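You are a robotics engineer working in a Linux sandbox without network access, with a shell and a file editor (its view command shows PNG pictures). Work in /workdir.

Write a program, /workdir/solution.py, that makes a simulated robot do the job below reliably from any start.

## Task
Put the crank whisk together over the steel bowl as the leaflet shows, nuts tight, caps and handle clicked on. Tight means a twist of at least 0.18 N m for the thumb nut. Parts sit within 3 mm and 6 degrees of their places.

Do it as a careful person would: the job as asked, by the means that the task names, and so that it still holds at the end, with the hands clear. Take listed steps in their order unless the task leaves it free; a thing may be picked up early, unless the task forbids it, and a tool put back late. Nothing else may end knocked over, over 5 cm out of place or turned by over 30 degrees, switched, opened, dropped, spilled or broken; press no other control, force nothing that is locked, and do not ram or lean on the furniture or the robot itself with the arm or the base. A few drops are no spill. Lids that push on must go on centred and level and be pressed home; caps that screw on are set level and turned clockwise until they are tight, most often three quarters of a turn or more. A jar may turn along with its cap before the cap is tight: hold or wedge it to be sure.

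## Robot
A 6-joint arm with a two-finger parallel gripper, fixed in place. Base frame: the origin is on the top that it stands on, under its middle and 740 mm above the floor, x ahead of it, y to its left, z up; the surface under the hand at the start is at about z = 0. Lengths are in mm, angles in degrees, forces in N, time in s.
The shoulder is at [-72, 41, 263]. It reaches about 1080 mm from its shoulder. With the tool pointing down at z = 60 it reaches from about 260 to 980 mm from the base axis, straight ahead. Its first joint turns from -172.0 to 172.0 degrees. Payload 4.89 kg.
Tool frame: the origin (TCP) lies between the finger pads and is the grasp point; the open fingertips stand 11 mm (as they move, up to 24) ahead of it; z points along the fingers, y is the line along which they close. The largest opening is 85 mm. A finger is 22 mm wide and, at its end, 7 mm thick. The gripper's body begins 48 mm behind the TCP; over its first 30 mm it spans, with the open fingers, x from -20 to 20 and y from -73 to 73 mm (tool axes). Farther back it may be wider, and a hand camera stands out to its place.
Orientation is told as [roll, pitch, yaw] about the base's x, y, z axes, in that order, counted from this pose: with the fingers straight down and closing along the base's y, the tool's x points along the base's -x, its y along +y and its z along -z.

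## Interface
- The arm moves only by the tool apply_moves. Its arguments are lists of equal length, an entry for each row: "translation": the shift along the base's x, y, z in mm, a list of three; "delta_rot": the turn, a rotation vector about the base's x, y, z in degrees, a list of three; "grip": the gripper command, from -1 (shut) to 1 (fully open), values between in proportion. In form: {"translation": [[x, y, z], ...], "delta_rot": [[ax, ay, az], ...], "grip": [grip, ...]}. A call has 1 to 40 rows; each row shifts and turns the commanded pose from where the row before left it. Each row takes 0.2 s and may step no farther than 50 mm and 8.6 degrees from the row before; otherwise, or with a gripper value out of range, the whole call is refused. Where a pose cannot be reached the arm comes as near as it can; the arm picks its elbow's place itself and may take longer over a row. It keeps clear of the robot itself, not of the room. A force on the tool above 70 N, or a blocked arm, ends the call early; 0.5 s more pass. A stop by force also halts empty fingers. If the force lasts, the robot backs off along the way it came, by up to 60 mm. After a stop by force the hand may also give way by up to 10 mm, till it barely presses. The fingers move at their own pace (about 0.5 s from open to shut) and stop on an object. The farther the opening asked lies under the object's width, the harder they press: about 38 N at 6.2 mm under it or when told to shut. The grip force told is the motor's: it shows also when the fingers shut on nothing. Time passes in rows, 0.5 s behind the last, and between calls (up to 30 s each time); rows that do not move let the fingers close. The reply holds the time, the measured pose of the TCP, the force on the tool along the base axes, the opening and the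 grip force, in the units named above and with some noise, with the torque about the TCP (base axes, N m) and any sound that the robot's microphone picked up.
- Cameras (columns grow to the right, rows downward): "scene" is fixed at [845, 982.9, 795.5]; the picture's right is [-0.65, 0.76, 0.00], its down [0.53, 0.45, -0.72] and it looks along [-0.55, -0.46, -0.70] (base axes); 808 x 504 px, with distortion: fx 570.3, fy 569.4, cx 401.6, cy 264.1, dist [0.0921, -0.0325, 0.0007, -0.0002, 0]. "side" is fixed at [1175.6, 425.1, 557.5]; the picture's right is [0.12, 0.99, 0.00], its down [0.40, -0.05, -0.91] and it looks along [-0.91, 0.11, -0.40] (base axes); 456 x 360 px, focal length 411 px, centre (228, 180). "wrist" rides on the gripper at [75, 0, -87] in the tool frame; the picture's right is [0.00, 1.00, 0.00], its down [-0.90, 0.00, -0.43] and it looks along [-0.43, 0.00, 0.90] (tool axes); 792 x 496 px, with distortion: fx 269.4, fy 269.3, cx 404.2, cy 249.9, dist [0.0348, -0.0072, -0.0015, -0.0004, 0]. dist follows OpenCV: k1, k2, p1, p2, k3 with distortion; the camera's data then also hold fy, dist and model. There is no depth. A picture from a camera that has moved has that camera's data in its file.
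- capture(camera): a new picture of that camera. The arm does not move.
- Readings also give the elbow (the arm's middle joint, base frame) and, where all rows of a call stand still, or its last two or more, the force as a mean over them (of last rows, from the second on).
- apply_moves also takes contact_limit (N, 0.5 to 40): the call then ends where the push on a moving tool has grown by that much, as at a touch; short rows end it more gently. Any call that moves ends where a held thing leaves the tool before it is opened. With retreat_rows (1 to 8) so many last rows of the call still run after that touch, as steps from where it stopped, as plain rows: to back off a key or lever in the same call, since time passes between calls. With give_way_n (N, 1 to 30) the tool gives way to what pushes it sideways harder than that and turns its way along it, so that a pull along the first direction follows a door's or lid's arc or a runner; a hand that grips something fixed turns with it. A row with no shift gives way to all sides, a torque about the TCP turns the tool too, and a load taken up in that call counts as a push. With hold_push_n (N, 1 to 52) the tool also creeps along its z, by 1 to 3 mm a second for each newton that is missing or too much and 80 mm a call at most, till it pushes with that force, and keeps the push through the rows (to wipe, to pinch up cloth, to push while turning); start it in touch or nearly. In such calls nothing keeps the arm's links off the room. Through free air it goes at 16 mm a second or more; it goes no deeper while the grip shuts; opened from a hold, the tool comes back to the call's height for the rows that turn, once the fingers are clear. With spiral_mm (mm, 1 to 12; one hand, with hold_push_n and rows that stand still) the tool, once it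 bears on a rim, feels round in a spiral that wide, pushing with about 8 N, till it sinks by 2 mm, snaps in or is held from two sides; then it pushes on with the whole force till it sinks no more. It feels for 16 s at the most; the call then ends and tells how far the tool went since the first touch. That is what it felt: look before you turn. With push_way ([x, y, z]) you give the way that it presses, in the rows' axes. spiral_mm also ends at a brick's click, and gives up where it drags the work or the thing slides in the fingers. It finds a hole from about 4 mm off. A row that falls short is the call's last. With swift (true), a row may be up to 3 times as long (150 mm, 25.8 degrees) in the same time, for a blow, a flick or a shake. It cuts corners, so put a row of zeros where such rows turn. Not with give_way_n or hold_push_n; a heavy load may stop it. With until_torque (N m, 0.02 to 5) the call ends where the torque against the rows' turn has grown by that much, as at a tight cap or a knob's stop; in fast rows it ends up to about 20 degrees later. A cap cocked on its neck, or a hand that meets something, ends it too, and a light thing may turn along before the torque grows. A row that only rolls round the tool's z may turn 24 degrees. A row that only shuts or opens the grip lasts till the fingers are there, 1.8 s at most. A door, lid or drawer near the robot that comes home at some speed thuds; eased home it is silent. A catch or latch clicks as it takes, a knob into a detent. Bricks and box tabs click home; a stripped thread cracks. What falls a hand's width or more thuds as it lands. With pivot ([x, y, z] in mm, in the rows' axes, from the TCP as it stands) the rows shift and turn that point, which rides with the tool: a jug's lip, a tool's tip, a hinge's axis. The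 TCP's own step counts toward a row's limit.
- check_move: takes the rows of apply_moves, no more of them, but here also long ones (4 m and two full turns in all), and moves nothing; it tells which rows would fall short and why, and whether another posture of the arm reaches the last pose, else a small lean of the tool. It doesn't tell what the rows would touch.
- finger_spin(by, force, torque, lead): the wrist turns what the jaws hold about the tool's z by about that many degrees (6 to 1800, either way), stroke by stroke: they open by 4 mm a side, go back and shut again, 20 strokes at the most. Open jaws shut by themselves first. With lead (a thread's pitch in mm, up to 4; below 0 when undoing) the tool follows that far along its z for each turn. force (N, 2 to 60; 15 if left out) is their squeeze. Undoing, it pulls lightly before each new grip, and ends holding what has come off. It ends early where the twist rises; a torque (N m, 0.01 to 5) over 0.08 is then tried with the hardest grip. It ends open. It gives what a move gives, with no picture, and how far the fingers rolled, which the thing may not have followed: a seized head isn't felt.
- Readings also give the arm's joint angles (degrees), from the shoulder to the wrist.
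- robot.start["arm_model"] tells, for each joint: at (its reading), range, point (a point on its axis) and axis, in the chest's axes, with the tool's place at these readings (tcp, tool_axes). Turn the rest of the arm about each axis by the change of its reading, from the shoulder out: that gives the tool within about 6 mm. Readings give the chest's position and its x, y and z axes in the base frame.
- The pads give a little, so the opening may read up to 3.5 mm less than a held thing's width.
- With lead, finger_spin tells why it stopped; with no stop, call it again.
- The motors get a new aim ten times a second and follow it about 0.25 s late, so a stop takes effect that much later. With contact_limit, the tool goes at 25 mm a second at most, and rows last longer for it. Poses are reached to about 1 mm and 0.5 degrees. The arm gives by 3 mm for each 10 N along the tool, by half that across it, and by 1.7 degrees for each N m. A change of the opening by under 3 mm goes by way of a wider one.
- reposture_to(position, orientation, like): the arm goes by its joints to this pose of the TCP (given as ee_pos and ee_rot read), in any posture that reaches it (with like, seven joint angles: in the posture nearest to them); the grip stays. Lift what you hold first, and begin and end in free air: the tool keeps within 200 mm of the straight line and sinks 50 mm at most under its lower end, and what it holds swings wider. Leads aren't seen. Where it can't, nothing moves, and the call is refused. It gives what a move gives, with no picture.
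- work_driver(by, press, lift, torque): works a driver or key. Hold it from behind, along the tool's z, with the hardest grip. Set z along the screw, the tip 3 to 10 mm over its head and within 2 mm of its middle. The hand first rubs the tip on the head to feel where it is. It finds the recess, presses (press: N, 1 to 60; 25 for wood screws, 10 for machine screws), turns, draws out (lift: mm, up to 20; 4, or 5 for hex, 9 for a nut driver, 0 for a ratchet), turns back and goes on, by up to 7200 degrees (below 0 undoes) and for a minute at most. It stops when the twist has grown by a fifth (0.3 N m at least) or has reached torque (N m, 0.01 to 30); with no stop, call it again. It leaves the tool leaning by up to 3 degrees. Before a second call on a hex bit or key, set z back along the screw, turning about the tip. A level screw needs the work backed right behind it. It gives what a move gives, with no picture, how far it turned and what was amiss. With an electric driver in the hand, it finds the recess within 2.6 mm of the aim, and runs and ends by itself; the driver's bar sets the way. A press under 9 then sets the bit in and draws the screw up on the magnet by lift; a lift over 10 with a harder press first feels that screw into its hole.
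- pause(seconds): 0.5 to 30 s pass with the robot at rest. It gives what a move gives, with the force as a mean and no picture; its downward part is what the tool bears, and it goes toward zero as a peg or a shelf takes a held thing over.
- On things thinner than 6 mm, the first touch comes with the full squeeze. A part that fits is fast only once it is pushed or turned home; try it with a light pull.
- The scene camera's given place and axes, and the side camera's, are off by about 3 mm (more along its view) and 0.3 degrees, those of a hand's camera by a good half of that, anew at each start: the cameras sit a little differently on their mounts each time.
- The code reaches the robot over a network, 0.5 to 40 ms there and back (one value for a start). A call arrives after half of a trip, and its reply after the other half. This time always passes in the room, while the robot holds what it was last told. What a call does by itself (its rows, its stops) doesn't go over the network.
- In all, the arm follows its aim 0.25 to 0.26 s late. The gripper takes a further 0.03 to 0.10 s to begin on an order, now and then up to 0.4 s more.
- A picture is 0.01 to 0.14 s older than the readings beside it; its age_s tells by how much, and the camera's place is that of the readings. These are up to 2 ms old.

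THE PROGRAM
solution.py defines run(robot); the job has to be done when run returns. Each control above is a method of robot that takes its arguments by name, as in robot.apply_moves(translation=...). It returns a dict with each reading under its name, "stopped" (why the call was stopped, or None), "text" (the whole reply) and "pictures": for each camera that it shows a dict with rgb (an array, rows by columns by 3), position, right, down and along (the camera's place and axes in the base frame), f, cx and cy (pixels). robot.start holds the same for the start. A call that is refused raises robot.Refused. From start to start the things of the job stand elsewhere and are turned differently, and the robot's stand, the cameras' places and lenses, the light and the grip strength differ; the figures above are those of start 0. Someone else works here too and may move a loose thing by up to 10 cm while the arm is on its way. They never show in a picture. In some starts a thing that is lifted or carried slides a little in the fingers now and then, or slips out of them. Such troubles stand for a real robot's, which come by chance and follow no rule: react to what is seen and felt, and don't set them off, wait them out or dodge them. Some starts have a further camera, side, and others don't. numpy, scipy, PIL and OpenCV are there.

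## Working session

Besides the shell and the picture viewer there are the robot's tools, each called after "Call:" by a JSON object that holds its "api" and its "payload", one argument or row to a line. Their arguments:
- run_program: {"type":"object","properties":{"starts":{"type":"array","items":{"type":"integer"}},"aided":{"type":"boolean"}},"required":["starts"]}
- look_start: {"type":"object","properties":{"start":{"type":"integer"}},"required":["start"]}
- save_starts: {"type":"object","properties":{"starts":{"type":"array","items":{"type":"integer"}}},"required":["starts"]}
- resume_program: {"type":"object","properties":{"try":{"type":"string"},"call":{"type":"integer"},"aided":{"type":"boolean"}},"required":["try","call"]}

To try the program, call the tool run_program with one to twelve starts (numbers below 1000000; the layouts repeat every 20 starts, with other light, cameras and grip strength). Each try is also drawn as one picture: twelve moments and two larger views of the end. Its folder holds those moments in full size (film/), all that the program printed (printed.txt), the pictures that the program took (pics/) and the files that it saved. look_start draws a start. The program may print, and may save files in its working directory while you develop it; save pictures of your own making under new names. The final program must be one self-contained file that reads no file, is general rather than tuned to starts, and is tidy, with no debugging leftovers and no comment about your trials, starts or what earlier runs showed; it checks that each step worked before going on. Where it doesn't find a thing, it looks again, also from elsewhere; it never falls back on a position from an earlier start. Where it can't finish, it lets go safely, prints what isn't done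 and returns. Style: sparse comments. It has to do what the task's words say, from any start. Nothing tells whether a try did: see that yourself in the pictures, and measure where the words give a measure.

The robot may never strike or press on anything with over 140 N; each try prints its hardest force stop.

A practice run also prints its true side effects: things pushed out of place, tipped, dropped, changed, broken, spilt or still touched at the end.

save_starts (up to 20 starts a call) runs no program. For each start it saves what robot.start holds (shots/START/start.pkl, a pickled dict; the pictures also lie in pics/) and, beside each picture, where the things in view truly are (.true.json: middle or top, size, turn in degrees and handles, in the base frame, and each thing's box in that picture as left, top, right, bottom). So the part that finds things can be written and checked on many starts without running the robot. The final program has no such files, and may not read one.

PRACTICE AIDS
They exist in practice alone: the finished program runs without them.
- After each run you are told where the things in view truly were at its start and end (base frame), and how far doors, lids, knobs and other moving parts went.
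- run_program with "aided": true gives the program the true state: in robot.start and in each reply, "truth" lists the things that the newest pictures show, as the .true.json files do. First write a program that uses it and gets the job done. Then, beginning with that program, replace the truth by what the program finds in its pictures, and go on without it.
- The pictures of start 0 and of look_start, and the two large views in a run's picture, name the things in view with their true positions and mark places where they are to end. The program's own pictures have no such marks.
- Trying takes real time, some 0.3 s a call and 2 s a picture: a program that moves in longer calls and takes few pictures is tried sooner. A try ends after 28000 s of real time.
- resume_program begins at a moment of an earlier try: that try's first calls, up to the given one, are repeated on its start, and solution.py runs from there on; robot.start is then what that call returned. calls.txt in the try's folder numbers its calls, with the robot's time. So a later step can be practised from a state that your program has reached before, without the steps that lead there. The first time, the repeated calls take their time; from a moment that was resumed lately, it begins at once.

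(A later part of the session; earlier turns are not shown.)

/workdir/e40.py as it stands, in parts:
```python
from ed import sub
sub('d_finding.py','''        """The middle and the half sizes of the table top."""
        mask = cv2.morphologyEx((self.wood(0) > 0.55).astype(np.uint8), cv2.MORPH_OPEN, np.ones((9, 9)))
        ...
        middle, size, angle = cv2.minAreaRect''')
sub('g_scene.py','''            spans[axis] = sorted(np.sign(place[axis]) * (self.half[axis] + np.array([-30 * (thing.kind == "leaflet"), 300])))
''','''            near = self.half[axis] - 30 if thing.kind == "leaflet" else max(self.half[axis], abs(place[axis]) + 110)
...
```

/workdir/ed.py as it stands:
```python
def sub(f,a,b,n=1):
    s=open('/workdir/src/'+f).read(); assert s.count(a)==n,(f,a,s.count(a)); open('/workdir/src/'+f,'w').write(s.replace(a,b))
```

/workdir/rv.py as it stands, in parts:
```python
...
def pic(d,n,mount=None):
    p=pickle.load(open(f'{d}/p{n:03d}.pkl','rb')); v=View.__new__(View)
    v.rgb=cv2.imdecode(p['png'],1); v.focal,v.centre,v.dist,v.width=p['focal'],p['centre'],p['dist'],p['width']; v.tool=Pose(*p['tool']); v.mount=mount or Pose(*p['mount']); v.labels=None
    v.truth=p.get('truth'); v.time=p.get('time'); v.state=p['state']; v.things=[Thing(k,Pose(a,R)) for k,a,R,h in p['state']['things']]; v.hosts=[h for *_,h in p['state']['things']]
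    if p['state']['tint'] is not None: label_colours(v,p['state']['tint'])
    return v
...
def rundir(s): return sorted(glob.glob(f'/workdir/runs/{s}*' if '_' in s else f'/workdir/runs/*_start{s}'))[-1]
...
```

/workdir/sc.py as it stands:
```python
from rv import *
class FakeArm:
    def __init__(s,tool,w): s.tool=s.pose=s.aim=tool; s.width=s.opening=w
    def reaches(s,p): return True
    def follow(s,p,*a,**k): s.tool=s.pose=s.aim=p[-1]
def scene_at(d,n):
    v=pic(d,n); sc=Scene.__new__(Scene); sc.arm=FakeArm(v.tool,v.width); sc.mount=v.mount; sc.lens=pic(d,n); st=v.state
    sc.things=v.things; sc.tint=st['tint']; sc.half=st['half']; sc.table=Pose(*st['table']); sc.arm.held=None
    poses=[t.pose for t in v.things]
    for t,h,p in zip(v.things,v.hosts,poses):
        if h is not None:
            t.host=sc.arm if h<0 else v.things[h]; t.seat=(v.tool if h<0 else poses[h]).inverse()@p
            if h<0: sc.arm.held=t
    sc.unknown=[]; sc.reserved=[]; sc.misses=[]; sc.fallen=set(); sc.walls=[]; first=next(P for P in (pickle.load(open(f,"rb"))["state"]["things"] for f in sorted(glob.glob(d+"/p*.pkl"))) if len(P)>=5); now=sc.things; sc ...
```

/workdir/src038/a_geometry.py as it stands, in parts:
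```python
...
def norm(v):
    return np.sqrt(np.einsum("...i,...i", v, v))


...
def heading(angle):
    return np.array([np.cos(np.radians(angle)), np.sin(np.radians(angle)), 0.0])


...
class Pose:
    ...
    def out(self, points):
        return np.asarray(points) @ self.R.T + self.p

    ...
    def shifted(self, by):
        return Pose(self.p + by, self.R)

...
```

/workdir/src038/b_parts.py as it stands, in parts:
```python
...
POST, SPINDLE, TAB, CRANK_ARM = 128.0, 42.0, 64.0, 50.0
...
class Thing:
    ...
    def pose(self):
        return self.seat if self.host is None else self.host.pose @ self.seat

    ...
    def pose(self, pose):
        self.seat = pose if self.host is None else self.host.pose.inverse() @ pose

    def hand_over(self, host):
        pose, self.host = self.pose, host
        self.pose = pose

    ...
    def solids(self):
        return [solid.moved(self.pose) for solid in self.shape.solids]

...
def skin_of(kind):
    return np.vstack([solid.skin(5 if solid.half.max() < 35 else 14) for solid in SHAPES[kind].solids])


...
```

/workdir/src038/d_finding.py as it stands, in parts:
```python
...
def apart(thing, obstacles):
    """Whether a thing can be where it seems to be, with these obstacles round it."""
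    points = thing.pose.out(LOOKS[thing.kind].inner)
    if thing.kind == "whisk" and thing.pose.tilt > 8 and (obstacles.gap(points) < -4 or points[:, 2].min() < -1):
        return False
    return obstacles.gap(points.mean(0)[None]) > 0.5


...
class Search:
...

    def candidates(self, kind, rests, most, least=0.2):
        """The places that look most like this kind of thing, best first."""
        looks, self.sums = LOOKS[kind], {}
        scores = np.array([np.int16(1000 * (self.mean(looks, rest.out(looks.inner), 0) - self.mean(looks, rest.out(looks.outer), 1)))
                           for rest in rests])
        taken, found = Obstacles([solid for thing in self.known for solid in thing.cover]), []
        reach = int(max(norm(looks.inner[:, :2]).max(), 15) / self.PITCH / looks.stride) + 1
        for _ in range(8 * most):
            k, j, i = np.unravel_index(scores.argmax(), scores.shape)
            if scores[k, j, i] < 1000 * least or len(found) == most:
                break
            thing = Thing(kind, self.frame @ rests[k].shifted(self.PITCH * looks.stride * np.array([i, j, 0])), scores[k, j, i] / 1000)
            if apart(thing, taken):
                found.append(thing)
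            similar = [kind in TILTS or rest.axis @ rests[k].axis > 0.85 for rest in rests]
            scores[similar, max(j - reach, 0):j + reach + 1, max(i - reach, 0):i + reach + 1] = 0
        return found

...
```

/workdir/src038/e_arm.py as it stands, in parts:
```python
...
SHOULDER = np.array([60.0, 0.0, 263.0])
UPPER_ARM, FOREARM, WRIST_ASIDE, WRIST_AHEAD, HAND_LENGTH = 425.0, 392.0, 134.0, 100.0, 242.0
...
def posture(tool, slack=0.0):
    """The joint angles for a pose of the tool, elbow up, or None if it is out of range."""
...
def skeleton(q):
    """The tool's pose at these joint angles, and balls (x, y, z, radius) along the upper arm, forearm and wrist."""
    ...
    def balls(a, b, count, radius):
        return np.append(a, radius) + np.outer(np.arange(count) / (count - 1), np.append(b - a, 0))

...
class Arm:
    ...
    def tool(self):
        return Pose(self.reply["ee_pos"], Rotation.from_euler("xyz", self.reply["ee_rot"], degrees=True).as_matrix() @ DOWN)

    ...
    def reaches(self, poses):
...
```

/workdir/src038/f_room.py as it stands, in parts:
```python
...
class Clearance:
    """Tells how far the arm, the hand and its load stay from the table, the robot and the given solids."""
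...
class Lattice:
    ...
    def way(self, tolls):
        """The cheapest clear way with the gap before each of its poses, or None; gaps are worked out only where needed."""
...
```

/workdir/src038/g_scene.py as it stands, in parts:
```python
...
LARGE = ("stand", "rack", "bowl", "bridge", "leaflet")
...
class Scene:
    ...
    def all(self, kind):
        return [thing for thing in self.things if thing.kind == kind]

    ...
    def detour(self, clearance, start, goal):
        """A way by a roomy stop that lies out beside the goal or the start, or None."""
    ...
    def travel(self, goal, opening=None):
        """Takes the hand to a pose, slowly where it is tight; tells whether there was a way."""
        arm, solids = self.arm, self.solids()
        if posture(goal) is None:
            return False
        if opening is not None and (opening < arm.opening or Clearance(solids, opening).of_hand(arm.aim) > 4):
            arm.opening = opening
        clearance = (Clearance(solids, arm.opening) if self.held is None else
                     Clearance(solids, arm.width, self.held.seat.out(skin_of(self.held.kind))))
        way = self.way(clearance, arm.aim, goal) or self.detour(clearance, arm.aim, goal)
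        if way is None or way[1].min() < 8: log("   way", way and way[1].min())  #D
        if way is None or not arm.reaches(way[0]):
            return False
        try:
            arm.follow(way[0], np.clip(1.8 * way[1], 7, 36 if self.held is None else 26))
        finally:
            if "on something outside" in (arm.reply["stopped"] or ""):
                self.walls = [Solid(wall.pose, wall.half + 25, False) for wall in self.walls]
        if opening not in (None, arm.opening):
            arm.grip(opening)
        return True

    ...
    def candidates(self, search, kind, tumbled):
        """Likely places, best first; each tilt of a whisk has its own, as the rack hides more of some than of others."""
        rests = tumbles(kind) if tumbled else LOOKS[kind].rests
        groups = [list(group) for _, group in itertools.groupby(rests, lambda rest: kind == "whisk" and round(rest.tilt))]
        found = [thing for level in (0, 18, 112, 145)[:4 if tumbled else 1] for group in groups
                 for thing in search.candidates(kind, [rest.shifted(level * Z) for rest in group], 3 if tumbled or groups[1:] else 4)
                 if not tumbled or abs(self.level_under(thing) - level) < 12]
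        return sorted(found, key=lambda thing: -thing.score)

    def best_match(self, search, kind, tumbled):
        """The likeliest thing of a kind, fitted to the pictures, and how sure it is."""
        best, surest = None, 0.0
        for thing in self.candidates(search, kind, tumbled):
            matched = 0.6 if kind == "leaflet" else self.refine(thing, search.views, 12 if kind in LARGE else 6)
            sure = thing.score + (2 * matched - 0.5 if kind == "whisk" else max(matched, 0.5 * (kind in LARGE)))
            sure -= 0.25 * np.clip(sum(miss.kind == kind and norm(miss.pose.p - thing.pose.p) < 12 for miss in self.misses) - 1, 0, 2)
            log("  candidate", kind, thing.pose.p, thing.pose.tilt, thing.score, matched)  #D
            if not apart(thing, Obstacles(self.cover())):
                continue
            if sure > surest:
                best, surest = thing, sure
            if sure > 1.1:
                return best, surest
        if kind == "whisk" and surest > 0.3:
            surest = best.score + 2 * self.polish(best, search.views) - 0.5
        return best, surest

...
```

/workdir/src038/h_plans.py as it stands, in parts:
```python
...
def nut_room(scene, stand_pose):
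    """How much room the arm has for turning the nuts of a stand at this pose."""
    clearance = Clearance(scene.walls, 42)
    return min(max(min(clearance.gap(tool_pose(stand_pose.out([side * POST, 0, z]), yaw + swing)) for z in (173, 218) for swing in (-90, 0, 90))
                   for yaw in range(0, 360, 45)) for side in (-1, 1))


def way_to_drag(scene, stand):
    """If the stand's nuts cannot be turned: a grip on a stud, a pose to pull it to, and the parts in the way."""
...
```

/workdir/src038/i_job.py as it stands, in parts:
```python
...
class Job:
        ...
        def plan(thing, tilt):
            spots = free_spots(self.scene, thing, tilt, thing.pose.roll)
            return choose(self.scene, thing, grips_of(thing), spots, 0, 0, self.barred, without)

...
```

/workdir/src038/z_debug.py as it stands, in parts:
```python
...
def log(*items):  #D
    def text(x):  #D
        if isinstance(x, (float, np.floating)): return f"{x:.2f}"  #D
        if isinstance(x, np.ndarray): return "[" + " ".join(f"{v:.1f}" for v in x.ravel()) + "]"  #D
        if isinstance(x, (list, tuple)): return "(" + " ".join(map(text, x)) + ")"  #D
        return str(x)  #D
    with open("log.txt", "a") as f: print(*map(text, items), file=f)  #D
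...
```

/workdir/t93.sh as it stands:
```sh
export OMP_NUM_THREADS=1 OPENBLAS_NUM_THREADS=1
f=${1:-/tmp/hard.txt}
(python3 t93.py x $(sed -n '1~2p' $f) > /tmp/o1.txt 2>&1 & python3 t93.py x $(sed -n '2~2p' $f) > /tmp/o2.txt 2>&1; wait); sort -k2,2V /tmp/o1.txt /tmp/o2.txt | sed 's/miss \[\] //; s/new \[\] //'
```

```bash
cd /workdir && python3 - <<'E'
from ed import sub
sub('g_scene.py','''else max(matched, 0.5 * (kind in LARGE)))''','''else 0.36 + 0.35 * matched if kind in LARGE else matched)''')
sub('g_scene.py','''3 if tumbled or groups[1:] else 4)''','''3 if tumbled else 4)''')
sub('d_finding.py','''def candidates(self, kind, rests, most, least=0.2):''','''def candidates(self, kind, rests, most, least=0.13):''')
E
grep -n "least=0.13\|\.candidates(" src/*.py | cut -c1-170; ls -d runs/03[5-8]_start* | awk -F'start' '{l=$2%20; if(l==0||l==2||l==6||l==7||l==8||l==4||l==11) print}' > /tmp/h2.txt; echo runs/031_start44 runs/031_start40 | tr ' ' '\n' >> /tmp/h2.txt; bash t93.sh /tmp/h2.txt | sed 's/\[0.0, 0.0\]/0/g'
```

```text
src/d_finding.py:219:    def candidates(self, kind, rests, most, least=0.13):
src/g_scene.py:268:            found = Search(views, Pose(flat(thing.pose.p)), (230, 230)).candidates("stand", rests, 1)
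src/g_scene.py:322:                 for thing in search.candidates(kind, [rest.shifted(level * Z) for rest in group], 3 if tumbled else 4)
src/g_scene.py:329:        for thing in self.candidates(search, kind, tumbled):
031_start40 L0 16 miss ['whisk'] [0.47] [0] n 41 t 14.6
035_start60 L0 16 [0.57 0.57] [0, 0] n 2 t 5.9
035_start80 L0 16 [0.71 0.48] [0, 0] n 2 t 4.9
038_start100 L0 18 [0.63 0.3 ] [0, 0] n 41 t 16.1
035_start62 L2 16 [0.61 0.7 ] [0, [1.6, 0.3]] n 3 t 6.3
037_start82 L2 18 [0.59 0.  ] [0, [1.1, 0.4]] n 21 t 13.7
038_start102 L2 18 new [('whisk', [871.0, -248.0, 20.0], 82)] [0.18 0.49] [[17.2, 6.7], 0] n 44 t 27.2
031_start44 L4 16 new [('cap', [424.0, -338.0, 0.0], 0)] [0.5  0.49] [0, 0] n 2 t 8.6
036_start64 L4 16 new [('cap', [424.0, -339.0, 0.0], 0)] [0.63 0.6 ] [0, 0] n 2 t 7.1
037_start84 L4 18 [0.57 0.43] [0, 0] n 43 t 25.2
036_start66 L6 16 [0.48 0.67] [0, 0] n 21 t 11.5
037_start86 L6 18 [0.56 0.69] [0, 0] n 2 t 6.7
038_start106 L6 18 miss ['whisk'] [0.67] [0] n 33 t 19.7
036_start67 L7 16 [0.57 0.  ] [[0.6, 1.6], [0.8, 2.4]] n 3 t 6.7
037_start87 L7 25 [0.56 0.45] [[0.0, 0.4], [1.7, 2.9]] n 41 t 26.5
038_start107 L7 18 [0.66 0.  ] [[0.1, 1.1], [0.7, 1.7]] n 2 t 6.4
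035_start68 L8 16 [0.57 0.77] [0, [0.3, 0.2]] n 13 t 9.2
037_start88 L8 18 new [('whisk', [654.0, 455.0, 112.0], 0)] [0.57 0.  ] [0, [314.9, 84.8]] n 7 t 7.6
038_start108 L8 18 [0.6  0.79] [0, 0] n 11 t 10.2
038_start88 L8 18 [0.58 0.7 ] [0, 0] n 9 t 8.3
036_start71 L11 16 new [('nut', [181.0, -263.0, 0.0], 0)] [0.59 0.49] [0, 0] n 2 t 6.4
```

```bash
cd /workdir && cat tr.py ev.py; for r in 038_start96 038_start108 038_start97 038_start100; do echo "#### $r"; grep -B9 -A3 "TROUBLE" runs/$r/log.txt | grep -v "pic \|candidate" | cut -c1-170 | grep -v "^--" | head -48; done
```

```text
import sys,re,glob
# tr.py START [n]: attempts that ended in trouble, and the one after
d=sorted(glob.glob(f'/workdir/runs/{sys.argv[1]}*' if '_' in sys.argv[1] else f'/workdir/runs/*_start{sys.argv[1]}'))[-1]
txt=open(d+'/log.txt').read()
blocks=re.split(r'\n(?===)',txt); show=set()
for i,b in enumerate(blocks):
    if 'TROUBLE' in b: show|={i,i+1}
for i in sorted(show):
    if i<len(blocks):
        L=[l.strip()[:120] for l in blocks[i].splitlines() if 'candidate' not in l and not l.startswith('   whisk')]
        s='|'.join(L); s=re.sub(r'(pic \d+\|)(?:pic \d+\|)*(pic \d+)',r'\1\2',s); s=re.sub(r'-0\.0\b','0',s); s=re.sub(r'\b0\.0\b','0',s); s=re.sub(r'\.00\b','',s)
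        s=re.sub(r'stopped in row \d+: ','',s).replace('it sank and bears again, or is held from two sides','SANK').replace('the force on the tool changed by as much as was asked','TOUCH')
        if 'TROUBLE' not in s and len(sys.argv)<3: s=s[:s.find('|held')] if '|held' in s else s
        print(s)
import sys,re,glob
def rows(d):
    out={}
    for l in open(d+'/replies.txt'):
        n=int(l.split()[0]); g=lambda k:(re.search(k+r': (\[[^\]]*\]|[-\d.]+)',l) or [0,''])[1]
        extra=[p.strip()[:70] for p in l.split('|') if p.strip().startswith(('stopped','heard'))]
        out[n]=f"{n} t{g('time_s')} {g('ee_pos')} f{g(' force')} w{g('grip_width')} {' '.join(extra)}".replace(', ',' ')
    return out
if __name__=='__main__':
    if sys.argv[2]=='lost':
        for d in sorted(glob.glob(f'runs/{sys.argv[1]}_*')):
            R=rows(d)
            for n,l in R.items():
                if 'left the tool' in l or 'thud' in l: print(d[5:],'\n   ',R[n-1],'\n   ',l)
    else:
        R=rows(sorted(glob.glob(f'runs/{sys.argv[1]}' if '_' in sys.argv[1] else f'runs/*_start{sys.argv[1]}'))[-1])
        for n in range(int(sys.argv[2]),int(sys.argv[3])+1): print(R[n])
#### 038_start96
   held [-0.0 -0.0 0.0] 0.78
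   short: would fall short: row 7 (row 7: the arm would meet the robot's body; short by 13.0 mm and 0.0 degrees; another posture of the arm reaches the last pose)
   short: would fall short: row 7 (row 7: the arm would meet the robot's body; short by 13.0 mm and 1.0 degrees; another posture of the arm reaches the last pose)
   short: would fall short: row 7 (row 7: the arm would meet the robot's body; short by 13.0 mm and 0.0 degrees; another posture of the arm reaches the last pose)
   short: would fall short: row 7 (row 7: the arm would meet the robot's body; short by 13.0 mm and 1.0 degrees; another posture of the arm reaches the last pose)
   short: would fall short: row 7 (row 7: the arm would meet the robot's body; short by 13.0 mm and 0.0 degrees; another posture of the arm reaches the last pose)
   short: would fall short: row 7 (row 7: the arm would meet the robot's body; short by 13.0 mm and 1.0 degrees; another posture of the arm reaches the last pose)
   short: would fall short: row 7 (row 7: the arm would meet the robot's body; short by 13.0 mm and 0.0 degrees; another posture of the arm reaches the last pose)
   short: would fall short: row 7 (row 7: the arm would meet the robot's body; short by 13.0 mm and 2.0 degrees; another posture of the arm reaches the last pose)
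TROUBLE no way to its place 
== nut 1 716.90 81.85
  in hand -0.07 0.68
#### 038_start108
  measure stand [-0.3 0.2 0.0] [0.0 0.0 0.0] 0.72 4
  plan ring 0.00 0.00 12 30 4.42 ([0.0 0.0 40.0])
   way 5.18
  confirm [139.8 297.8 0.0] [0.6 0.2 0.0] 0.53
   ! call 29 stopped in row 16: the force on the tool changed by as much as was asked
TROUBLE the hand met something 
== ring 1 138.50 29.01
  plan ring 0.00 0.00 12 30 4.44 ([0.0 0.0 40.0])
  confirm [139.8 297.8 0.0] [0.0 0.0 0.0] 0.04
   short: would fall short: row 5, 7, 8 (row 5: the arm would meet the robot's body; short by 15.0 mm and 0.0 degrees; no clear posture reaches the last pose from here; i
   short: would fall short: row 8 (row 8: the arm would meet the robot's body; short by 10.0 mm and 3.0 degrees; no clear posture reaches the last pose from here; it does
  gone ()
TROUBLE it is not where it was 
== ring 2 153.40 32.00
  plan ring 0.00 0.00 12 30 4.26 ([0.0 0.0 40.0])
   push 10 [-0.1 -0.0 3.2] [-1.7 -1.0 11.2]
   push 14 [-0.2 0.1 3.2] [-0.4 -4.2 13.3]
   push 19 [-0.2 0.1 3.1] [-0.9 -3.5 18.3]
  in hand -0.06 0.68
  examine blue cap [707.2 243.1 0.0] 0.00 0.93
TROUBLE it does not go in 
== blue cap 1 1200.20 63.80
#### 038_start97
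  in hand 1.50 0.74
   at [-0.0 0.0 3.7] [-0.6 -0.1 3.2]
   at [-0.1 -0.1 3.7] [-1.7 -1.5 3.8]
   share 1.00
  measure ring [1.8 1.1 3.4] [-1.0 -2.4 79.2] 0.79 3
TROUBLE the ring sits askew 
== ring 1 173.70 38.21
   felt [1.5 0.6 0.2] [-0.5 0.3 -0.3]
   at [1.7 0.8 -0.1] [-1.3 -0.9 6.7]
   share 1.00
== spacer 0 355.60 49.72
  plan spacer 0.00 8.00 22 40 5.69 ([0.0 0.0 40.0])
  confirm [931.8 367.0 0.0] [-0.5 0.1 0.0] 0.86
  width 0.00 22
TROUBLE the grasp missed 
== spacer 1 367.60 50.64
#### 038_start100
== ring 0 128.90 47.32
  measure stand [-0.1 -0.0 0.0] [0.0 0.0 -0.0] 0.67 4
  plan ring 0.00 0.00 12 30 5.62 ([0.0 0.0 40.0])
   way 4.78
   short: would fall short: row 7 (row 7: the arm would meet the robot's body; short by 4.0 mm and 2.0 degrees; another posture of the arm reaches the last pose)
TROUBLE no way there 
== ring 1 146.80 51.49
  plan ring 0.00 0.00 12 30 5.71 ([0.0 0.0 40.0])
   way 4.78
   at [-0.1 -0.1 1.0] [-0.4 1.0 0.5]
   at [0.1 -0.1 0.0] [-1.2 -1.0 6.0]
   share 1.00
== spacer 0 303.40 59.45
  plan spacer 0.00 0.00 22 40 2.50 ([0.0 0.0 40.0])
  confirm [228.9 705.8 0.0] [-0.0 0.1 0.0] 0.97
  width 0.10 22
TROUBLE the grasp missed 
== spacer 1 313.50 59.92
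  polish 0 [-191.7 399.0 24.6] 85.00 0.48
  polish 0 [-192.1 399.4 24.6] 85.00 0.45
TROUBLE it is not where it was 
== whisk 1 874.50 83.65
```

```bash
cd /workdir && python3 - <<'E'
from ed import sub
sub('d_finding.py','points[:, 2].min() < -1)','points[:, 2].min() < 1)')
E
sed -n '/== nut 0/,/== whisk/p' runs/038_start96/log.txt | grep -v "pic " | cut -c1-130 | uniq -c -w 40 | head -70; grep drag runs/*_start{96,76,56}/log.txt; grep -n "def nut_room" -B1 -A14 src/h_plans.py; sed -n 1,75p src/e_arm.py
```

```text
      1 == nut 0 529.70 79.10
      1   plan nut 0.00 0.00 28 46 2.51 ([0.0 0.0 40.0])
      1   confirm [269.5 446.9 0.0] [0.0 -0.4 0.0] 0.72
      1   width 27.80 28
      1    held [-0.0 0.0 0.0] 0.65
      1   in hand 0.36 0.72
      1    at [0.2 -0.0 7.3] [-0.5 -1.9 7.4]
      1    at [0.2 0.1 7.3] [-0.7 -1.6 5.0]
      1    spun 2.90 42.50
      1    spun 6.40 42.50
      1    ! call 176 the twist at the wrist rose to the torque asked for
      1    spun 6.30 42.50
      1    share 1.00
      1 == nut 0 705.60 80.24
      1   plan nut 0.00 0.00 28 46 4.04 ([0.0 0.0 40.0])
      1   confirm [171.2 357.4 0.0] [0.1 0.3 0.0] 0.81
      1   width 29.80 28
      1    held [-0.0 -0.0 0.0] 0.78
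      8    short: would fall short: row 7 (row 7: the arm would meet the robot's body; short by 13.0 mm and 0.0 degrees; another posture o
      1 TROUBLE no way to its place 
      1 == nut 1 716.90 81.85
      1   in hand -0.07 0.68
      1   confirm [-310.6 256.1 0.0] [0.0 0.2 0.0] 0.78
      1   plan nut 0.00 0.00 28 46 2.43 ([0.0 0.0 40.0])
      1   confirm [-310.6 256.2 0.0] [-0.0 0.1 0.0] 0.78
      1   width 29.80 28
      1    held [0.0 0.0 0.0] 0.72
      1   in hand -0.07 0.72
      1    at [0.4 -0.0 7.9] [0.0 -1.5 6.1]
      1    at [0.3 -0.0 7.9] [-0.7 -1.3 6.1]
      1    spun 4.60 45.10
      1    spun 8.40 42.50
      1    ! call 201 the twist at the wrist rose to the torque asked for
      1    spun 8.70 42.50
      1    share 1.00
      1 == whisk 0 910.50 83.86
runs/038_start96/log.txt:  drag [92.4 497.1 142.3] [0.0 0.0 -1.0] [29.7 63.0 0.0] 6.66 0
runs/038_start96/log.txt:  drag [101.6 563.9 142.3] [0.0 0.0 -1.0] [12.4 21.7 0.0] 0.00 1
runs/038_start96/log.txt:  drag [101.6 563.9 142.3] [0.0 0.0 -1.0] [12.4 21.7 0.0] 0.00 0
runs/036_start76/log.txt:  drag [100.9 488.5 142.3] [0.0 0.0 -1.0] [54.8 51.2 0.0] -0.00 0
runs/036_start76/log.txt:  drag [91.7 499.1 142.3] [0.0 0.0 -1.0] [41.5 43.3 0.0] 0.00 0
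runs/033_start56/log.txt:  drag [91.9 497.5 142.3] [0.0 0.0 -1.0] [29.5 63.1 0.0] 6.66 0
runs/033_start56/log.txt:  drag [103.3 565.0 142.3] [0.0 0.0 -1.0] [11.7 22.1 0.0] 0.00 1
runs/033_start56/log.txt:  drag [103.3 565.0 142.3] [0.0 0.0 -1.0] [11.7 22.1 0.0] 0.00 0
284-
285:def nut_room(scene, stand_pose):
286-    """How much room the arm has for turning the nuts of a stand at this pose."""
287-    clearance = Clearance(scene.walls, 42)
288-    return min(max(min(clearance.gap(tool_pose(stand_pose.out([side * POST, 0, z]), yaw + swing)) for z in (173, 218) for swing in (-90, 0, 90))
289-                   for yaw in range(0, 360, 45)) for side in (-1, 1))
290-
291-
292-def way_to_drag(scene, stand):
293-    """If the stand's nuts cannot be turned: a grip on a stud, a pose to pull it to, and the parts in the way."""
294-    def merit(pose):
295-        room = nut_room(scene, pose)
296-        return min(room, 20) - 25 * (room < 2)
297-
298-    if nut_room(scene, stand.pose) > 4:
299-        return None


# ---------------------------------------------------------------- the arm

SHOULDER = np.array([60.0, 0.0, 263.0])
UPPER_ARM, FOREARM, WRIST_ASIDE, WRIST_AHEAD, HAND_LENGTH = 425.0, 392.0, 134.0, 100.0, 242.0
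JOINT_RANGE = np.array([[-168, 168], [-90, 110], [12, 161], [-60, 268], [18, 162], [-171, 171]])
MOUNT_PLATE = box((-115, 160), (-215, 135), (0, 100))
BASE_COLUMN = rod(78, 100, 335, SHOULDER[0])
POLE = rod(29, 100, 1200, -85, -170)
ELBOW_LID = 38 * circle(6)


def leeway(q):
    return np.minimum(q - JOINT_RANGE[:, 0], JOINT_RANGE[:, 1] - q).min()


def posture(tool, slack=0.0):
    """The joint angles for a pose of the tool, elbow up, or None if it is out of range."""
    wrist = tool.p - HAND_LENGTH * tool.axis - SHOULDER
    if np.hypot(*wrist[:2]) < WRIST_ASIDE + 15:
        return None
    swing = bearing(wrist) - np.degrees(np.arcsin(WRIST_ASIDE / np.hypot(*wrist[:2])))
    out, left = heading(swing), heading(swing + 90)
    ahead = unit(cross(tool.axis, left))
    x, z = (wrist - WRIST_AHEAD * ahead) @ np.c_[out, Z]
    bend = np.arccos(np.clip((x * x + z * z - UPPER_ARM ** 2 - FOREARM ** 2) / (2 * UPPER_ARM * FOREARM), -1, 1))
    lift = np.arctan2(x, z) - np.arctan2(FOREARM * np.sin(bend), UPPER_ARM + FOREARM * np.cos(bend))
    q = np.degrees([np.radians(swing), lift, bend, lift + bend - np.arctan2(-ahead[2], ahead @ out), np.arccos(tool.axis @ left),
                    np.arctan2(tool.R[:, 0] @ cross(ahead, tool.axis), -tool.R[:, 0] @ ahead)])
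    return q if leeway(q) >= -slack else None


def skeleton(q):
    """The tool's pose at these joint angles, and balls (x, y, z, radius) along the upper arm, forearm and wrist."""
    out, left = heading(q[0]), heading(q[0] + 90)
    pitch = q[1] + q[2] - q[3]
    upper, fore, ahead, down = (out * np.sin(a) + Z * np.cos(a) for a in np.radians([q[1], q[1] + q[2], pitch + 90, pitch + 180]))
    elbow = SHOULDER + UPPER_ARM * upper
    end = elbow + FOREARM * fore
    wrist = end + WRIST_ASIDE * left + WRIST_AHEAD * ahead
    axis = left * np.cos(np.radians(q[4])) + down * np.sin(np.radians(q[4]))
    x = turn(q[5] * axis) @ -ahead

    def balls(a, b, count, radius):
        return np.append(a, radius) + np.outer(np.arange(count) / (count - 1), np.append(b - a, 0))

    lid = np.c_[elbow + 187 * left + ELBOW_LID @ [out, Z, left], np.full(len(ELBOW_LID), 22)]
    return (Pose(wrist + HAND_LENGTH * axis, np.c_[x, cross(axis, x), axis]),
            np.vstack([balls(SHOULDER + 138 * left, elbow + 138 * left, 9, 58), lid]), balls(elbow + 7 * left, end + 7 * left, 10, 50),
            np.vstack([balls(end - 10 * left, end + WRIST_ASIDE * left, 4, 50), balls(wrist - 115 * ahead, wrist, 4, 48),
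                       balls(wrist - 20 * axis, wrist + 90 * axis, 4, 46)]))


def line(a, b, gap=15.0):
    count = int(max(norm(b.p - a.p) / gap, norm(turn_vector(b.R @ a.R.T)) / 8)) + 1
    return [a.toward(b, (i + 1) / count) for i in range(count)]


class Arm:
    """Turns poses into rows and keeps track of the commanded pose."""

    def __init__(self, robot):
        self.robot, self.reply = robot, robot.start
        self.aim, self.opening, self.heard = self.tool, self.width, ""
        self.held, self.span, self.lost = None, 0.0, None

    @property
    def tool(self):
        return Pose(self.reply["ee_pos"], Rotation.from_euler("xyz", self.reply["ee_rot"], degrees=True).as_matrix() @ DOWN)

    pose = tool

    @property
    def width(self):
```

```bash
cd /workdir && sed -n 75,200p src/e_arm.py; cat src/f_room.py; grep -c "meet the robot's body" runs/03[5-8]*/log.txt | grep -v ":0" | sed 's/runs.//; s/.log.txt//' | tr '\n' ' '
```

```text
    def width(self):
        return float(np.clip(self.reply["grip_width"], 0, 85))

    def rows(self, poses):
        """The rows through these poses, rounded as the robot takes them, and where they end."""
        shifts, turns, at = [], [], self.aim
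        for pose in poses:
            shifts.append((pose.p - at.p).round(1))
            turns.append(turn_vector(pose.R @ at.R.T).round(2))
            at = at.nudged(np.r_[shifts[-1], turns[-1]])
        grip = float(np.clip(self.opening / 42.5 - 1, -1, 1))
        return dict(translation=np.array(shifts).tolist(), delta_rot=np.array(turns).tolist(), grip=[grip] * len(poses)), at

    def take(self, reply, aim=None):
        self.reply = reply
        self.heard += reply["text"]
        note(reply)  #D
        self.aim = self.tool if aim is None or reply["stopped"] or norm(aim.p - self.tool.p) > 12 else aim
        if self.held is not None and (self.width < 0.6 or "left the tool" in (reply["stopped"] or "")):
            self.lost = self.let_go(None)
            raise Trouble(f"the {self.lost.kind} slipped out of the fingers")
        if self.held is not None and self.width < self.span - 12:
            thing, self.span = self.held, self.width
            thing.pose, thing.fell = thing.pose.shifted(min(self.tool.p[2] - 14 - thing.skin[:, 2].max(), 0) * Z), True
            raise Trouble(f"the {thing.kind} slid down and hangs by its top")
        return reply

    def let_go(self, host):
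        thing, self.held = self.held, None
        thing.hand_over(host)
        return thing

    def send(self, poses, **options):
        rows, end = self.rows(poses)
        return self.take(self.robot.apply_moves(**rows, **options), None if "hold_push_n" in options else end)

    def reaches(self, poses):
        picks = np.unique(np.linspace(0, len(poses) - 1, 40).round().astype(int))
        try:
            verdict = self.robot.check_move(**self.rows([poses[i] for i in picks])[0])
            if verdict.get("would fall short"): log("   short:", verdict["text"][:200])  #D
            return not verdict.get("would fall short")
        except self.robot.Refused:
            return True

    def follow(self, poses, step, **options):
        """Goes through the poses, easing in and out, at step mm a row (one number, or one for each pose)."""
        steps, poses = np.broadcast_to(step, len(poses)), [self.aim, *poses]
        marks = np.cumsum([0] + [max(norm(b.p - a.p) / step, norm(turn_vector(b.R @ a.R.T)) / np.clip(step / 3, 2, 8), 1e-6)
                                 for a, b, step in zip(poses, poses[1:], steps)])
        ramp = 2 if steps.max() > 6 else 0
        count = int(np.ceil(marks[-1])) + ramp
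        pace = np.minimum(np.minimum(np.arange(count) + 0.5, count - np.arange(count) - 0.5) / max(ramp, 0.5), 1)
        places = np.minimum(np.interp(np.cumsum(pace) / pace.sum() * marks[-1], marks, np.arange(len(poses))), len(poses) - 1.000001)
        rows = [poses[int(place)].toward(poses[int(place) + 1], place % 1) for place in places]
        for first in range(0, count, 40):
            batch = rows[first:first + 40]
            stopped = self.send(batch, **options)["stopped"]
            if stopped or norm(self.tool.p - batch[-1].p) > 12 or angle_between(self.tool.axis, batch[-1].axis) > 3:
                raise Trouble(f"the arm stopped on its way ({stopped or 'it fell short'})")

    def feel(self, goal, limit, step=4.0):
        """Goes straight to a pose unless something is in the way; tells whether it got there."""
        return not self.send(line(self.aim, goal, step)[:40], contact_limit=limit)["stopped"] and norm(self.tool.p - goal.p) < 5

    def settle(self, goal, within=0.5):
        """Corrects the pose till the measured one is over the goal, or the tool bears on something."""
        for attempt in range(10):
            error = self.tool.p - goal.p
            there = norm(error[:2]) < within and abs(error[2]) < 2 * within + 0.3 and norm(turn_vector(self.tool.R @ goal.R.T)) < 0.4
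            if there or norm(np.array(self.reply["force"])) > 7:
                return
            drift = self.tool.p - self.aim.p
            self.aim = Pose(self.aim.p + np.where(np.abs(drift) > 1.3, 0.8, 0.35) * drift, self.tool.R)
            if not self.feel(goal.shifted(0.2 * heading(137 * attempt)), 10, 3):
                return

    def grip(self, opening):
        self.opening = opening
        return self.send([self.aim])

    def press(self, force, rows=5, **options):
        return self.send([self.aim] * rows, hold_push_n=force, push_way=[0, 0, -1], **options)

    def ease(self):
        """Takes the push off the tool."""
        self.follow([self.aim.shifted(0.2 * np.clip(self.reply["force"][2], 0.5, 30) * Z)], 2)
        self.aim = self.tool


# ---------------------------------------------------------------- keeping clear

def with_margin(gap, margin):
    """A gap less its margin, most of which may be given up where there is no other way."""
    return max(gap - margin, gap / margin - 0.25) if gap > 0 else gap - margin


class Clearance:
    """Tells how far the arm, the hand and its load stay from the table, the robot and the given solids."""
    BODY, POST = Obstacles([BASE_COLUMN, POLE]), Obstacles([POLE])

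    def __init__(self, solids, width, load=None):
        self.obstacles = Obstacles([MOUNT_PLATE, *solids])
        self.fingers, self.hand = hand_skin(round(width))
        self.load = load

    def of_hand(self, tool):
        fingers, hand = tool.out(self.fingers), tool.out(self.hand)
        if fingers[:, 2].min() < 0.7:
            return -1.0
        gap = min(self.obstacles.gap(fingers) - 1, with_margin(self.obstacles.gap(hand), 4), hand[:, 2].min() - 4)
        if self.load is not None:
            load = tool.out(self.load)
            gap = min(gap, self.obstacles.gap(load) - 2, load[:, 2].min() - 2)
        return gap

    def of_arm(self, q):
        tool, upper, fore, wrist = skeleton(q)
        balls = np.vstack([upper[2:], fore, wrist])
        hand = np.vstack([tool.out(self.hand[::5]), *([] if self.load is None else [tool.out(self.load[::5])])])
        outer = np.vstack([np.c_[hand, np.zeros(len(hand))], wrist])
        inner = np.vstack([upper[:9], fore[:5]])
        own = (norm(outer[:, None, :3] - inner[:, :3]) - outer[:, None, 3] - inner[:, 3]).min()
        return min(with_margin(self.obstacles.gap(balls[:, :3], balls[:, 3]), 8), (balls[:, 2] - balls[:, 3]).min() - 8, own,
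                   self.BODY.gap(outer[:, :3], outer[:, 3]), self.POST.gap(balls[3:, :3], balls[3:, 3]))

    def strain(self, poses):
        """How tight a short way is; infinite where it is blocked or out of reach."""
        total, last = 0.0, None
        for tool in poses:
            q = posture(tool)
            if q is None or (last is not None and np.abs(q - last).max() > 45):
                return np.inf
            gap, last = min(self.of_hand(tool), self.of_arm(q)), q
            if gap < 0:
                return np.inf
            total += 12 / (gap + 1) + 4 / (leeway(q) + 3)
        return total / len(poses)

    def gap(self, tool):
        q = posture(tool, 30)
        return -99.0 if q is None else min(self.of_hand(tool), self.of_arm(q), 10 * leeway(q))

    def lowest(self, tool):
        return min(tool.out(points)[:, 2].min() for points in (self.fingers, self.hand, self.load) if points is not None)


class Lattice:
    """Poses round the joints' straight way from start to goal: shifted to the sides, and to several heights."""
    ASIDE, LEVELS = np.arange(-200, 201, 50.0), np.array([40, 70, 105, 140, 175, 210, 250, 290, 340, 400])

    def __init__(self, clearance, start, goal):
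        first, last = posture(start, np.inf), posture(goal, np.inf)
        count = int(np.abs((last - first) * [2, 2, 1.5, 1, 1, 0.7]).max() / 7) + 2
        self.clearance, self.spine = clearance, [start, *(skeleton(q)[0] for q in np.linspace(first, last, count + 1)[1:-1]), goal]
        lows = np.array([clearance.lowest(tool) for tool in self.spine])
        self.levels = np.unique([*self.LEVELS[np.abs(self.LEVELS[:, None] - lows[[0, -1]]).min(1) > 12], *lows[[0, -1]]])
        chord = flat(goal.p - start.p)
        aside = unit(cross(Z, chord) if norm(chord) > 60 else flat(goal.p - SHOULDER))
        ground = np.array([tool.p - low * Z for tool, low in zip(self.spine, lows)])[:, None] + self.ASIDE[:, None] * aside
        self.places = ground[:, :, None] + self.levels[:, None] * Z
        self.nodes = np.arange(self.places[..., 0].size).reshape(self.places.shape[:3])
        self.ends = [self.nodes[i, len(self.ASIDE) // 2, np.searchsorted(self.levels, lows[i])] for i in (0, -1)]

    def pose(self, node):
        index = np.unravel_index(node, self.nodes.shape)
        return Pose(self.places[index], self.spine[index[0]].R)

    def links(self):
        """The nodes at both ends of each link, and its length, in which turning counts too."""
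        padded = np.pad(self.nodes, 1, constant_values=-1)
        pairs = np.hstack([[self.nodes.ravel(), np.roll(padded, shift, (0, 1, 2))[1:-1, 1:-1, 1:-1].ravel()]
                           for shift in itertools.product((0, -1), (-1, 0, 1), (-1, 0, 1)) if any(shift)])
        a, b = pairs[:, pairs[1] >= 0]
        turned_by = np.cumsum([0] + [norm(turn_vector(u.R @ v.R.T)) for u, v in zip(self.spine, self.spine[1:])])
        spots = np.c_[self.places.reshape(-1, 3), np.repeat(3 * turned_by, self.nodes[0].size)]
        return a, b, norm(spots[b] - spots[a]) + 1

    def way(self, tolls):
        """The cheapest clear way with the gap before each of its poses, or None; gaps are worked out only where needed."""
        (a, b, lengths), (start, goal) = self.links(), self.ends
        gaps = np.full(self.nodes.size, np.nan)
        gaps[start] = self.clearance.gap(self.pose(start))
        least, guesses, narrows = min(gaps[start] - 0.5, 0), np.full(self.nodes.size, 99.0), np.full(len(a), np.nan)

        def price(gap):
            return np.where(gap < least, np.inf, (np.maximum(25 - gap, 0) / 5) ** 3)

        for _ in range(200):
            gap = np.where(np.isnan(gaps), guesses, gaps)
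            rates = tolls.ravel() + price(gap)
            weights = lengths * (1 + (rates[a] + rates[b]) / 2 + price(np.nan_to_num(narrows, nan=99.0)))
            cost, before = dijkstra(sparse.csr_matrix((weights, (a, b)), 2 * gaps.shape), indices=start, return_predecessors=True)
            if cost[goal] == np.inf:
                return None
            path = [goal]
            while path[0] != start:
                path.insert(0, before[path[0]])
            fresh = [node for node in path if np.isnan(gaps[node])]
            for node in fresh:
                gaps[node] = self.clearance.gap(self.pose(node))
                if gaps[node] < 20 and self.clearance.of_hand(self.pose(node)) <= gaps[node]:
                    below = slice(node - node % len(self.levels), node)
                    guesses[below] = np.minimum(guesses[below], max(gaps[node], 1))
            if fresh:
                continue
            used = [np.flatnonzero((a == u) & (b == v))[0] for u, v in zip(path, path[1:])]
            unsure = [i for i in used if np.isnan(narrows[i]) and gaps[a[i]] + gaps[b[i]] < lengths[i] + 10]
            for i in unsure:
                narrows[i] = min(map(self.clearance.gap, line(self.pose(a[i]), self.pose(b[i]), 10)))
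            if all(narrows[i] > min(gaps[a[i]], gaps[b[i]], 25) - 3 and narrows[i] >= least for i in unsure):
                return [self.pose(node) for node in path[1:]], np.fmin(np.minimum(gaps[a], gaps[b]), narrows)[used]
        return None
035_start60:1 035_start69:2 036_start70:1 036_start75:1 036_start76:3 037_start89:1 038_start100:2 038_start108:2 038_start96:10 
```

```bash
cd /workdir && grep -n -B3 "short:" runs/038_start96/log.txt | grep "pic\|short" | cut -c1-120 | uniq -w 6 -s 3 | head; grep -h "meet the robot's body" runs/03[5-8]*/log.txt | cut -c1-150 | uniq -w 50; grep -n "check" runs/038_start96/calls.txt | head -3; sed -n 175,182p runs/038_start96/calls.txt | cut -c1-200
```

```text
208-   pic 71
210:   short: would fall short: row 7 (row 7: the arm would meet the robot's body; short by 13.0 mm and 0.0 degrees; ano
285-   pic 93
287:   short: would fall short: row 15 (row 15: the arm would meet the robot's body; short by 6.0 mm and 1.0 degrees; an
   short: would fall short: row 7 (row 7: the arm would meet the robot's body; short by 5.0 mm and 3.0 degrees; another posture of the arm reaches the
   short: would fall short: row 13 (row 13: the arm would meet the robot's body; short by 2.0 mm and 7.0 degrees; no clear posture reaches the last po
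   short: would fall short: row 29 (row 29: the arm would meet the robot's body; short by 2.0 mm and 4.0 degrees; no clear posture reaches the last po
   short: would fall short: row 12 (row 12: the arm would meet the robot's body; short by 9.0 mm and 1.0 degrees; another posture of the arm reaches t
   short: would fall short: row 8, 9 (row 8: the arm would meet the robot's body; short by 13.0 mm and 0.0 degrees; no clear posture reaches the last 
   short: would fall short: row 9, 10, 11 (row 9: the arm would meet the robot's body; short by 54.0 mm and 8.0 degrees; another posture of the arm re
   short: would fall short: row 23, 24 (row 23: the arm would meet the robot's body; short by 13.0 mm and 5.0 degrees; no clear posture reaches the la
   short: would fall short: row 2 (row 2: the arm would meet the robot's body; short by 10.0 mm and 0.0 degrees; no clear posture reaches the last pos
   short: would fall short: row 13 (row 13: the arm would meet the robot's body; short by 1.0 mm and 5.0 degrees; no clear posture reaches the last po
   short: would fall short: row 7 (row 7: the arm would meet the robot's body; short by 4.0 mm and 2.0 degrees; another posture of the arm reaches the
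   short: would fall short: row 4, 5, 6 (row 4: the arm would meet the robot's body; short by 27.0 mm and 0.0 degrees; no clear posture reaches the la
   short: would fall short: row 5, 7, 8 (row 5: the arm would meet the robot's body; short by 15.0 mm and 0.0 degrees; no clear posture reaches the la
   short: would fall short: row 8 (row 8: the arm would meet the robot's body; short by 10.0 mm and 3.0 degrees; no clear posture reaches the last pos
   short: would fall short: row 7 (row 7: the arm would meet the robot's body; short by 13.0 mm and 0.0 degrees; another posture of the arm reaches th
   short: would fall short: row 15 (row 15: the arm would meet the robot's body; short by 6.0 mm and 1.0 degrees; another posture of the arm reaches t
   short: would fall short: row 16 (row 16: the arm would meet the robot's body; short by 6.0 mm and 1.0 degrees; another posture of the arm reaches t
2:2 1.4 s check_move
5:5 4.6 s check_move
8:8 8.0 s check_move
175 313.2 s check_move
176 319.1 s apply_moves
177 319.2 s check_move
178 319.2 s capture
179 320.8 s apply_moves
180 321.6 s apply_moves
181 324.1 s apply_moves
182 326.0 s apply_moves
```

```bash
cd /workdir && cat > t98.py <<'E'
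from sc import *
d=rundir('038_start96'); sc,v=scene_at(d,71)
nut=min(sc.all('nut'),key=lambda t:norm(t.pose.p-v.tool.p)); nut.hand_over(sc.arm); sc.arm.held=nut
sc.arm.tool=sc.arm.pose=sc.arm.aim=v.tool.shifted(40*Z)
goal=[pic(d,n).tool for n in range(72,82)]
for n,g in zip(range(72,82),goal): print(n,g.p,posture(g))
g=[g for g in goal if norm(g.p[:2]-[-13,355])<5][0]
C=Clearance(sc.solids(),30,nut.seat.out(skin_of('nut')))
w=sc.way(C,sc.arm.aim,g)
for i,(p,gap) in enumerate(zip(*w)):
    q=posture(p); tool,upper,fore,wrist=skeleton(q); balls=np.vstack([upper[2:],fore,wrist])
    hand=tool.out(C.hand[::5]); outer=np.vstack([np.c_[hand,np.zeros(len(hand))],wrist]); inner=np.vstack([upper[:9],fore[:5]])
    own=(norm(outer[:,None,:3]-inner[:,:3])-outer[:,None,3]-inner[:,3]).min()
    print(i+1,p.p.round(),q.round(),'gap %.0f own %.0f body %.0f post %.0f'%(gap,own,C.BODY.gap(outer[:,:3],outer[:,3]),C.POST.gap(balls[3:,:3],balls[3:,3])))
E
python3 t98.py
```

```text
72 [-312.1  255.4   53.2] [128.38  23.58 132.2  155.86  90.2    2.98]
73 [-311.6  255.8   93.5] [128.29  17.13 131.26 148.47  90.2    2.89]
74 [-310.7  256.    92. ] [128.    17.3  131.2  148.21  89.89   2.7 ]
75 [-311.1  256.3   28.9] [128.02  27.62 132.28 159.61  89.89   2.62]
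76 [-13.6 355.8 209.9] [ 79.83 -11.1  136.72 125.71  89.7   -1.57]
77 [ -9.6 382.8 232.5] [ 80.06  -9.51 131.77 123.16  89.85  -2.94]
78 [ 20.5 487.  251.6] [ 78.75   3.87 115.72 119.67  90.06 -56.05]
79 [  9.9 474.2 250. ] [ 92.16   6.89 116.14 122.01 114.88  92.84]
80 [ 18.3 492.1 250.3] [ 87.95  15.34 100.85  98.68 107.99 135.82]
81 [251.7 550.9  86.3] [ 42.49  34.4  128.41 181.56  53.85 -55.92]
1 [172. 308.  70.] [ 46.  10. 151. 161.  90. -52.] gap 8 own 68 body 40 post 40
2 [155. 314.  70.] [ 49.  10. 151. 161.  90. -47.] gap 32 own 70 body 40 post 40
3 [138. 320.  70.] [ 52.  10. 151. 161.  90. -42.] gap 29 own 70 body 40 post 40
4 [120. 324. 100.] [ 55.   2. 150. 152.  90. -38.] gap 23 own 77 body 40 post 40
5 [102. 327. 135.] [ 59.  -5. 148. 142.  90. -33.] gap 23 own 89 body 40 post 40
6 [ 83. 328. 170.] [ 62. -12. 145. 133.  90. -28.] gap 26 own 105 body 40 post 40
7 [ 63. 327. 210.] [ 65. -18. 141. 123.  90. -23.] gap 21 own 118 body 40 post 21
8 [ 44. 374. 210.] [ 71.  -9. 135. 126.  90. -15.] gap 21 own 118 body 40 post 40
9 [ 24. 370. 210.] [ 74. -10. 136. 126.  90. -10.] gap 29 own 118 body 40 post 40
10 [  5. 364. 210.] [ 77. -10. 136. 126.  90.  -6.] gap 22 own 118 body 40 post 40
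11 [-14. 356. 210.] [ 80. -11. 137. 126.  90.  -2.] gap 20 own 118 body 40 post 27
```

```bash
cd /workdir && cat > t99.py <<'E'
from sc import *
import re
# smallest model gap to the pole over all joint readings really reached, with and without balls on the elbow's axis
res=[]
for d in sorted(glob.glob('runs/03[3-8]_start*')):
    Q=np.array([eval(m) for m in re.findall(r'joint angles: (\[[^\]]*\])',open(d+'/replies.txt').read())])
    E=np.array([eval(m) for m in re.findall(r'ee_pos: (\[[^\]]*\])',open(d+'/replies.txt').read())])
    for q in Q[Q[:,1]<-8]:
        out,left=heading(q[0]),heading(q[0]+90); el=SHOULDER+UPPER_ARM*(out*np.sin(np.radians(q[1]))+Z*np.cos(np.radians(q[1])))
        g=min(norm((el+s*left)[:2]-[-85,-170]) for s in (40,72,105))-29
        res.append((round(g),q[0],q[1],d[5:]))
print(sorted(set(res))[:14])
E
python3 t99.py
```

```text
[(60, np.float64(79.4), np.float64(-14.3), '033_start56'), (61, np.float64(67.7), np.float64(-16.7), '033_start59'), (62, np.float64(73.8), np.float64(-15.5), '035_start60'), (64, np.float64(74.2), np.float64(-15.1), '035_start60'), (65, np.float64(74.4), np.float64(-14.9), '035_start60'), (67, np.float64(73.0), np.float64(-15.1), '035_start60'), (67, np.float64(85.3), np.float64(-12.1), '036_start76'), (70, np.float64(79.0), np.float64(-13.0), '033_start56'), (71, np.float64(80.0), np.float64(-12.7), '038_start96'), (75, np.float64(80.3), np.float64(-12.0), '034_start57'), (77, np.float64(77.5), np.float64(-12.4), '038_start100'), (79, np.float64(62.4), np.float64(-15.1), '033_start58'), (81, np.float64(85.4), np.float64(-10.1), '036_start76'), (82, np.float64(47.1), np.float64(-17.0), '037_start83')]
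```

```bash
cd /workdir && python3 - <<'E'
from ed import sub
sub('e_arm.py','''            np.vstack([balls(SHOULDER + 138 * left, elbow + 138 * left, 9, 58), lid]), balls(elbow + 7 * left, end + 7 * left, 10, 50),
''','''            np.vstack([balls(SHOULDER + 138 * left, elbow + 138 * left, 9, 58), balls(elbow + 60 * left, elbow + 105 * left, 3, 57), lid]),
            balls(elbow + 7 * left, end + 7 * left, 10, 50),
''')
sub('g_scene.py','''        way = self.way(clearance, arm.aim, goal) or self.detour(clearance, arm.aim, goal)
        if way is None or way[1].min() < 8: log("   way", way and way[1].min())  #D
        if way is None or not arm.reaches(way[0]):
''','''        ways = (plan(clearance, arm.aim, goal) for plan in (self.way, self.detour))
        way = next((way for way in ways if way and arm.reaches(way[0])), None)
        if way is None or way[1].min() < 8: log("   way", way and way[1].min())  #D
        if way is None:
''')
E
python3 t98.py | tail -12; cat > t100.py <<'E'
from sc import *
import dev
for d in sorted(glob.glob('runs/03[56]_start*'))+['runs/038_start96']:
    L=open(d+'/log.txt').read().split('== ring')[0]
    n=max(int(l.split()[1]) for l in L.split(' drag')[0].split(' site')[0].splitlines() if l.strip().startswith('pic '))
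    sc,v=scene_at(d,n); st=sc.all('stand')[0]; r=nut_room(sc,st.pose); s=''
    if r<25:
        for k in range(4):
            w=way_to_drag(sc,st)
            if not w: break
            s+=' -> %s yaw %.0f room %.0f met %d'%((w[1].p-st.pose.p).round(),w[1].yaw-st.pose.yaw,nut_room(sc,w[1]),len(w[2])); st.pose=w[1]
        print(d,'%.1f'%r,s)
E
python3 t100.py; grep -c drag runs/03[56]*/log.txt | grep -v :0
```

```text
81 [251.7 550.9  86.3] [ 42.49  34.4  128.41 181.56  53.85 -55.92]
1 [172. 308.  70.] [ 46.  10. 151. 161.  90. -52.] gap 8 own 68 body 40 post 40
2 [155. 314.  70.] [ 49.  10. 151. 161.  90. -47.] gap 32 own 70 body 40 post 40
3 [138. 320.  70.] [ 52.  10. 151. 161.  90. -42.] gap 29 own 70 body 40 post 40
4 [120. 324. 100.] [ 55.   2. 150. 152.  90. -38.] gap 23 own 77 body 40 post 40
5 [102. 327. 135.] [ 59.  -5. 148. 142.  90. -33.] gap 23 own 89 body 40 post 40
6 [ 83. 328. 170.] [ 62. -12. 145. 133.  90. -28.] gap 26 own 105 body 40 post 40
7 [ 63. 327. 170.] [ 65. -12. 145. 133.  90. -23.] gap 23 own 104 body 40 post 39
8 [ 44. 374. 210.] [ 71.  -9. 135. 126.  90. -15.] gap 18 own 118 body 40 post 40
9 [ 24. 370. 210.] [ 74. -10. 136. 126.  90. -10.] gap 29 own 118 body 40 post 40
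10 [  5. 364. 210.] [ 77. -10. 136. 126.  90.  -6.] gap 22 own 118 body 40 post 36
11 [-14. 356. 210.] [ 80. -11. 137. 126.  90.  -2.] gap 20 own 118 body 40 post 25
runs/036_start70 -45.3  -> [ 53. -17.   0.] yaw -6 room 28 met 0
runs/036_start74 22.4 
runs/036_start75 -42.1  -> [102.  25.   0.] yaw 0 room 13 met 1
runs/036_start76 -30.7  -> [55. 51.  0.] yaw -0 room 28 met 0
runs/036_start79 0.3  -> [24.  8.  0.] yaw 0 room 28 met 0
runs/038_start96 -30.8  -> [30. 63.  0.] yaw 7 room 29 met 0
runs/036_start70/log.txt:1
runs/036_start75/log.txt:2
runs/036_start76/log.txt:2
runs/036_start79/log.txt:1
```

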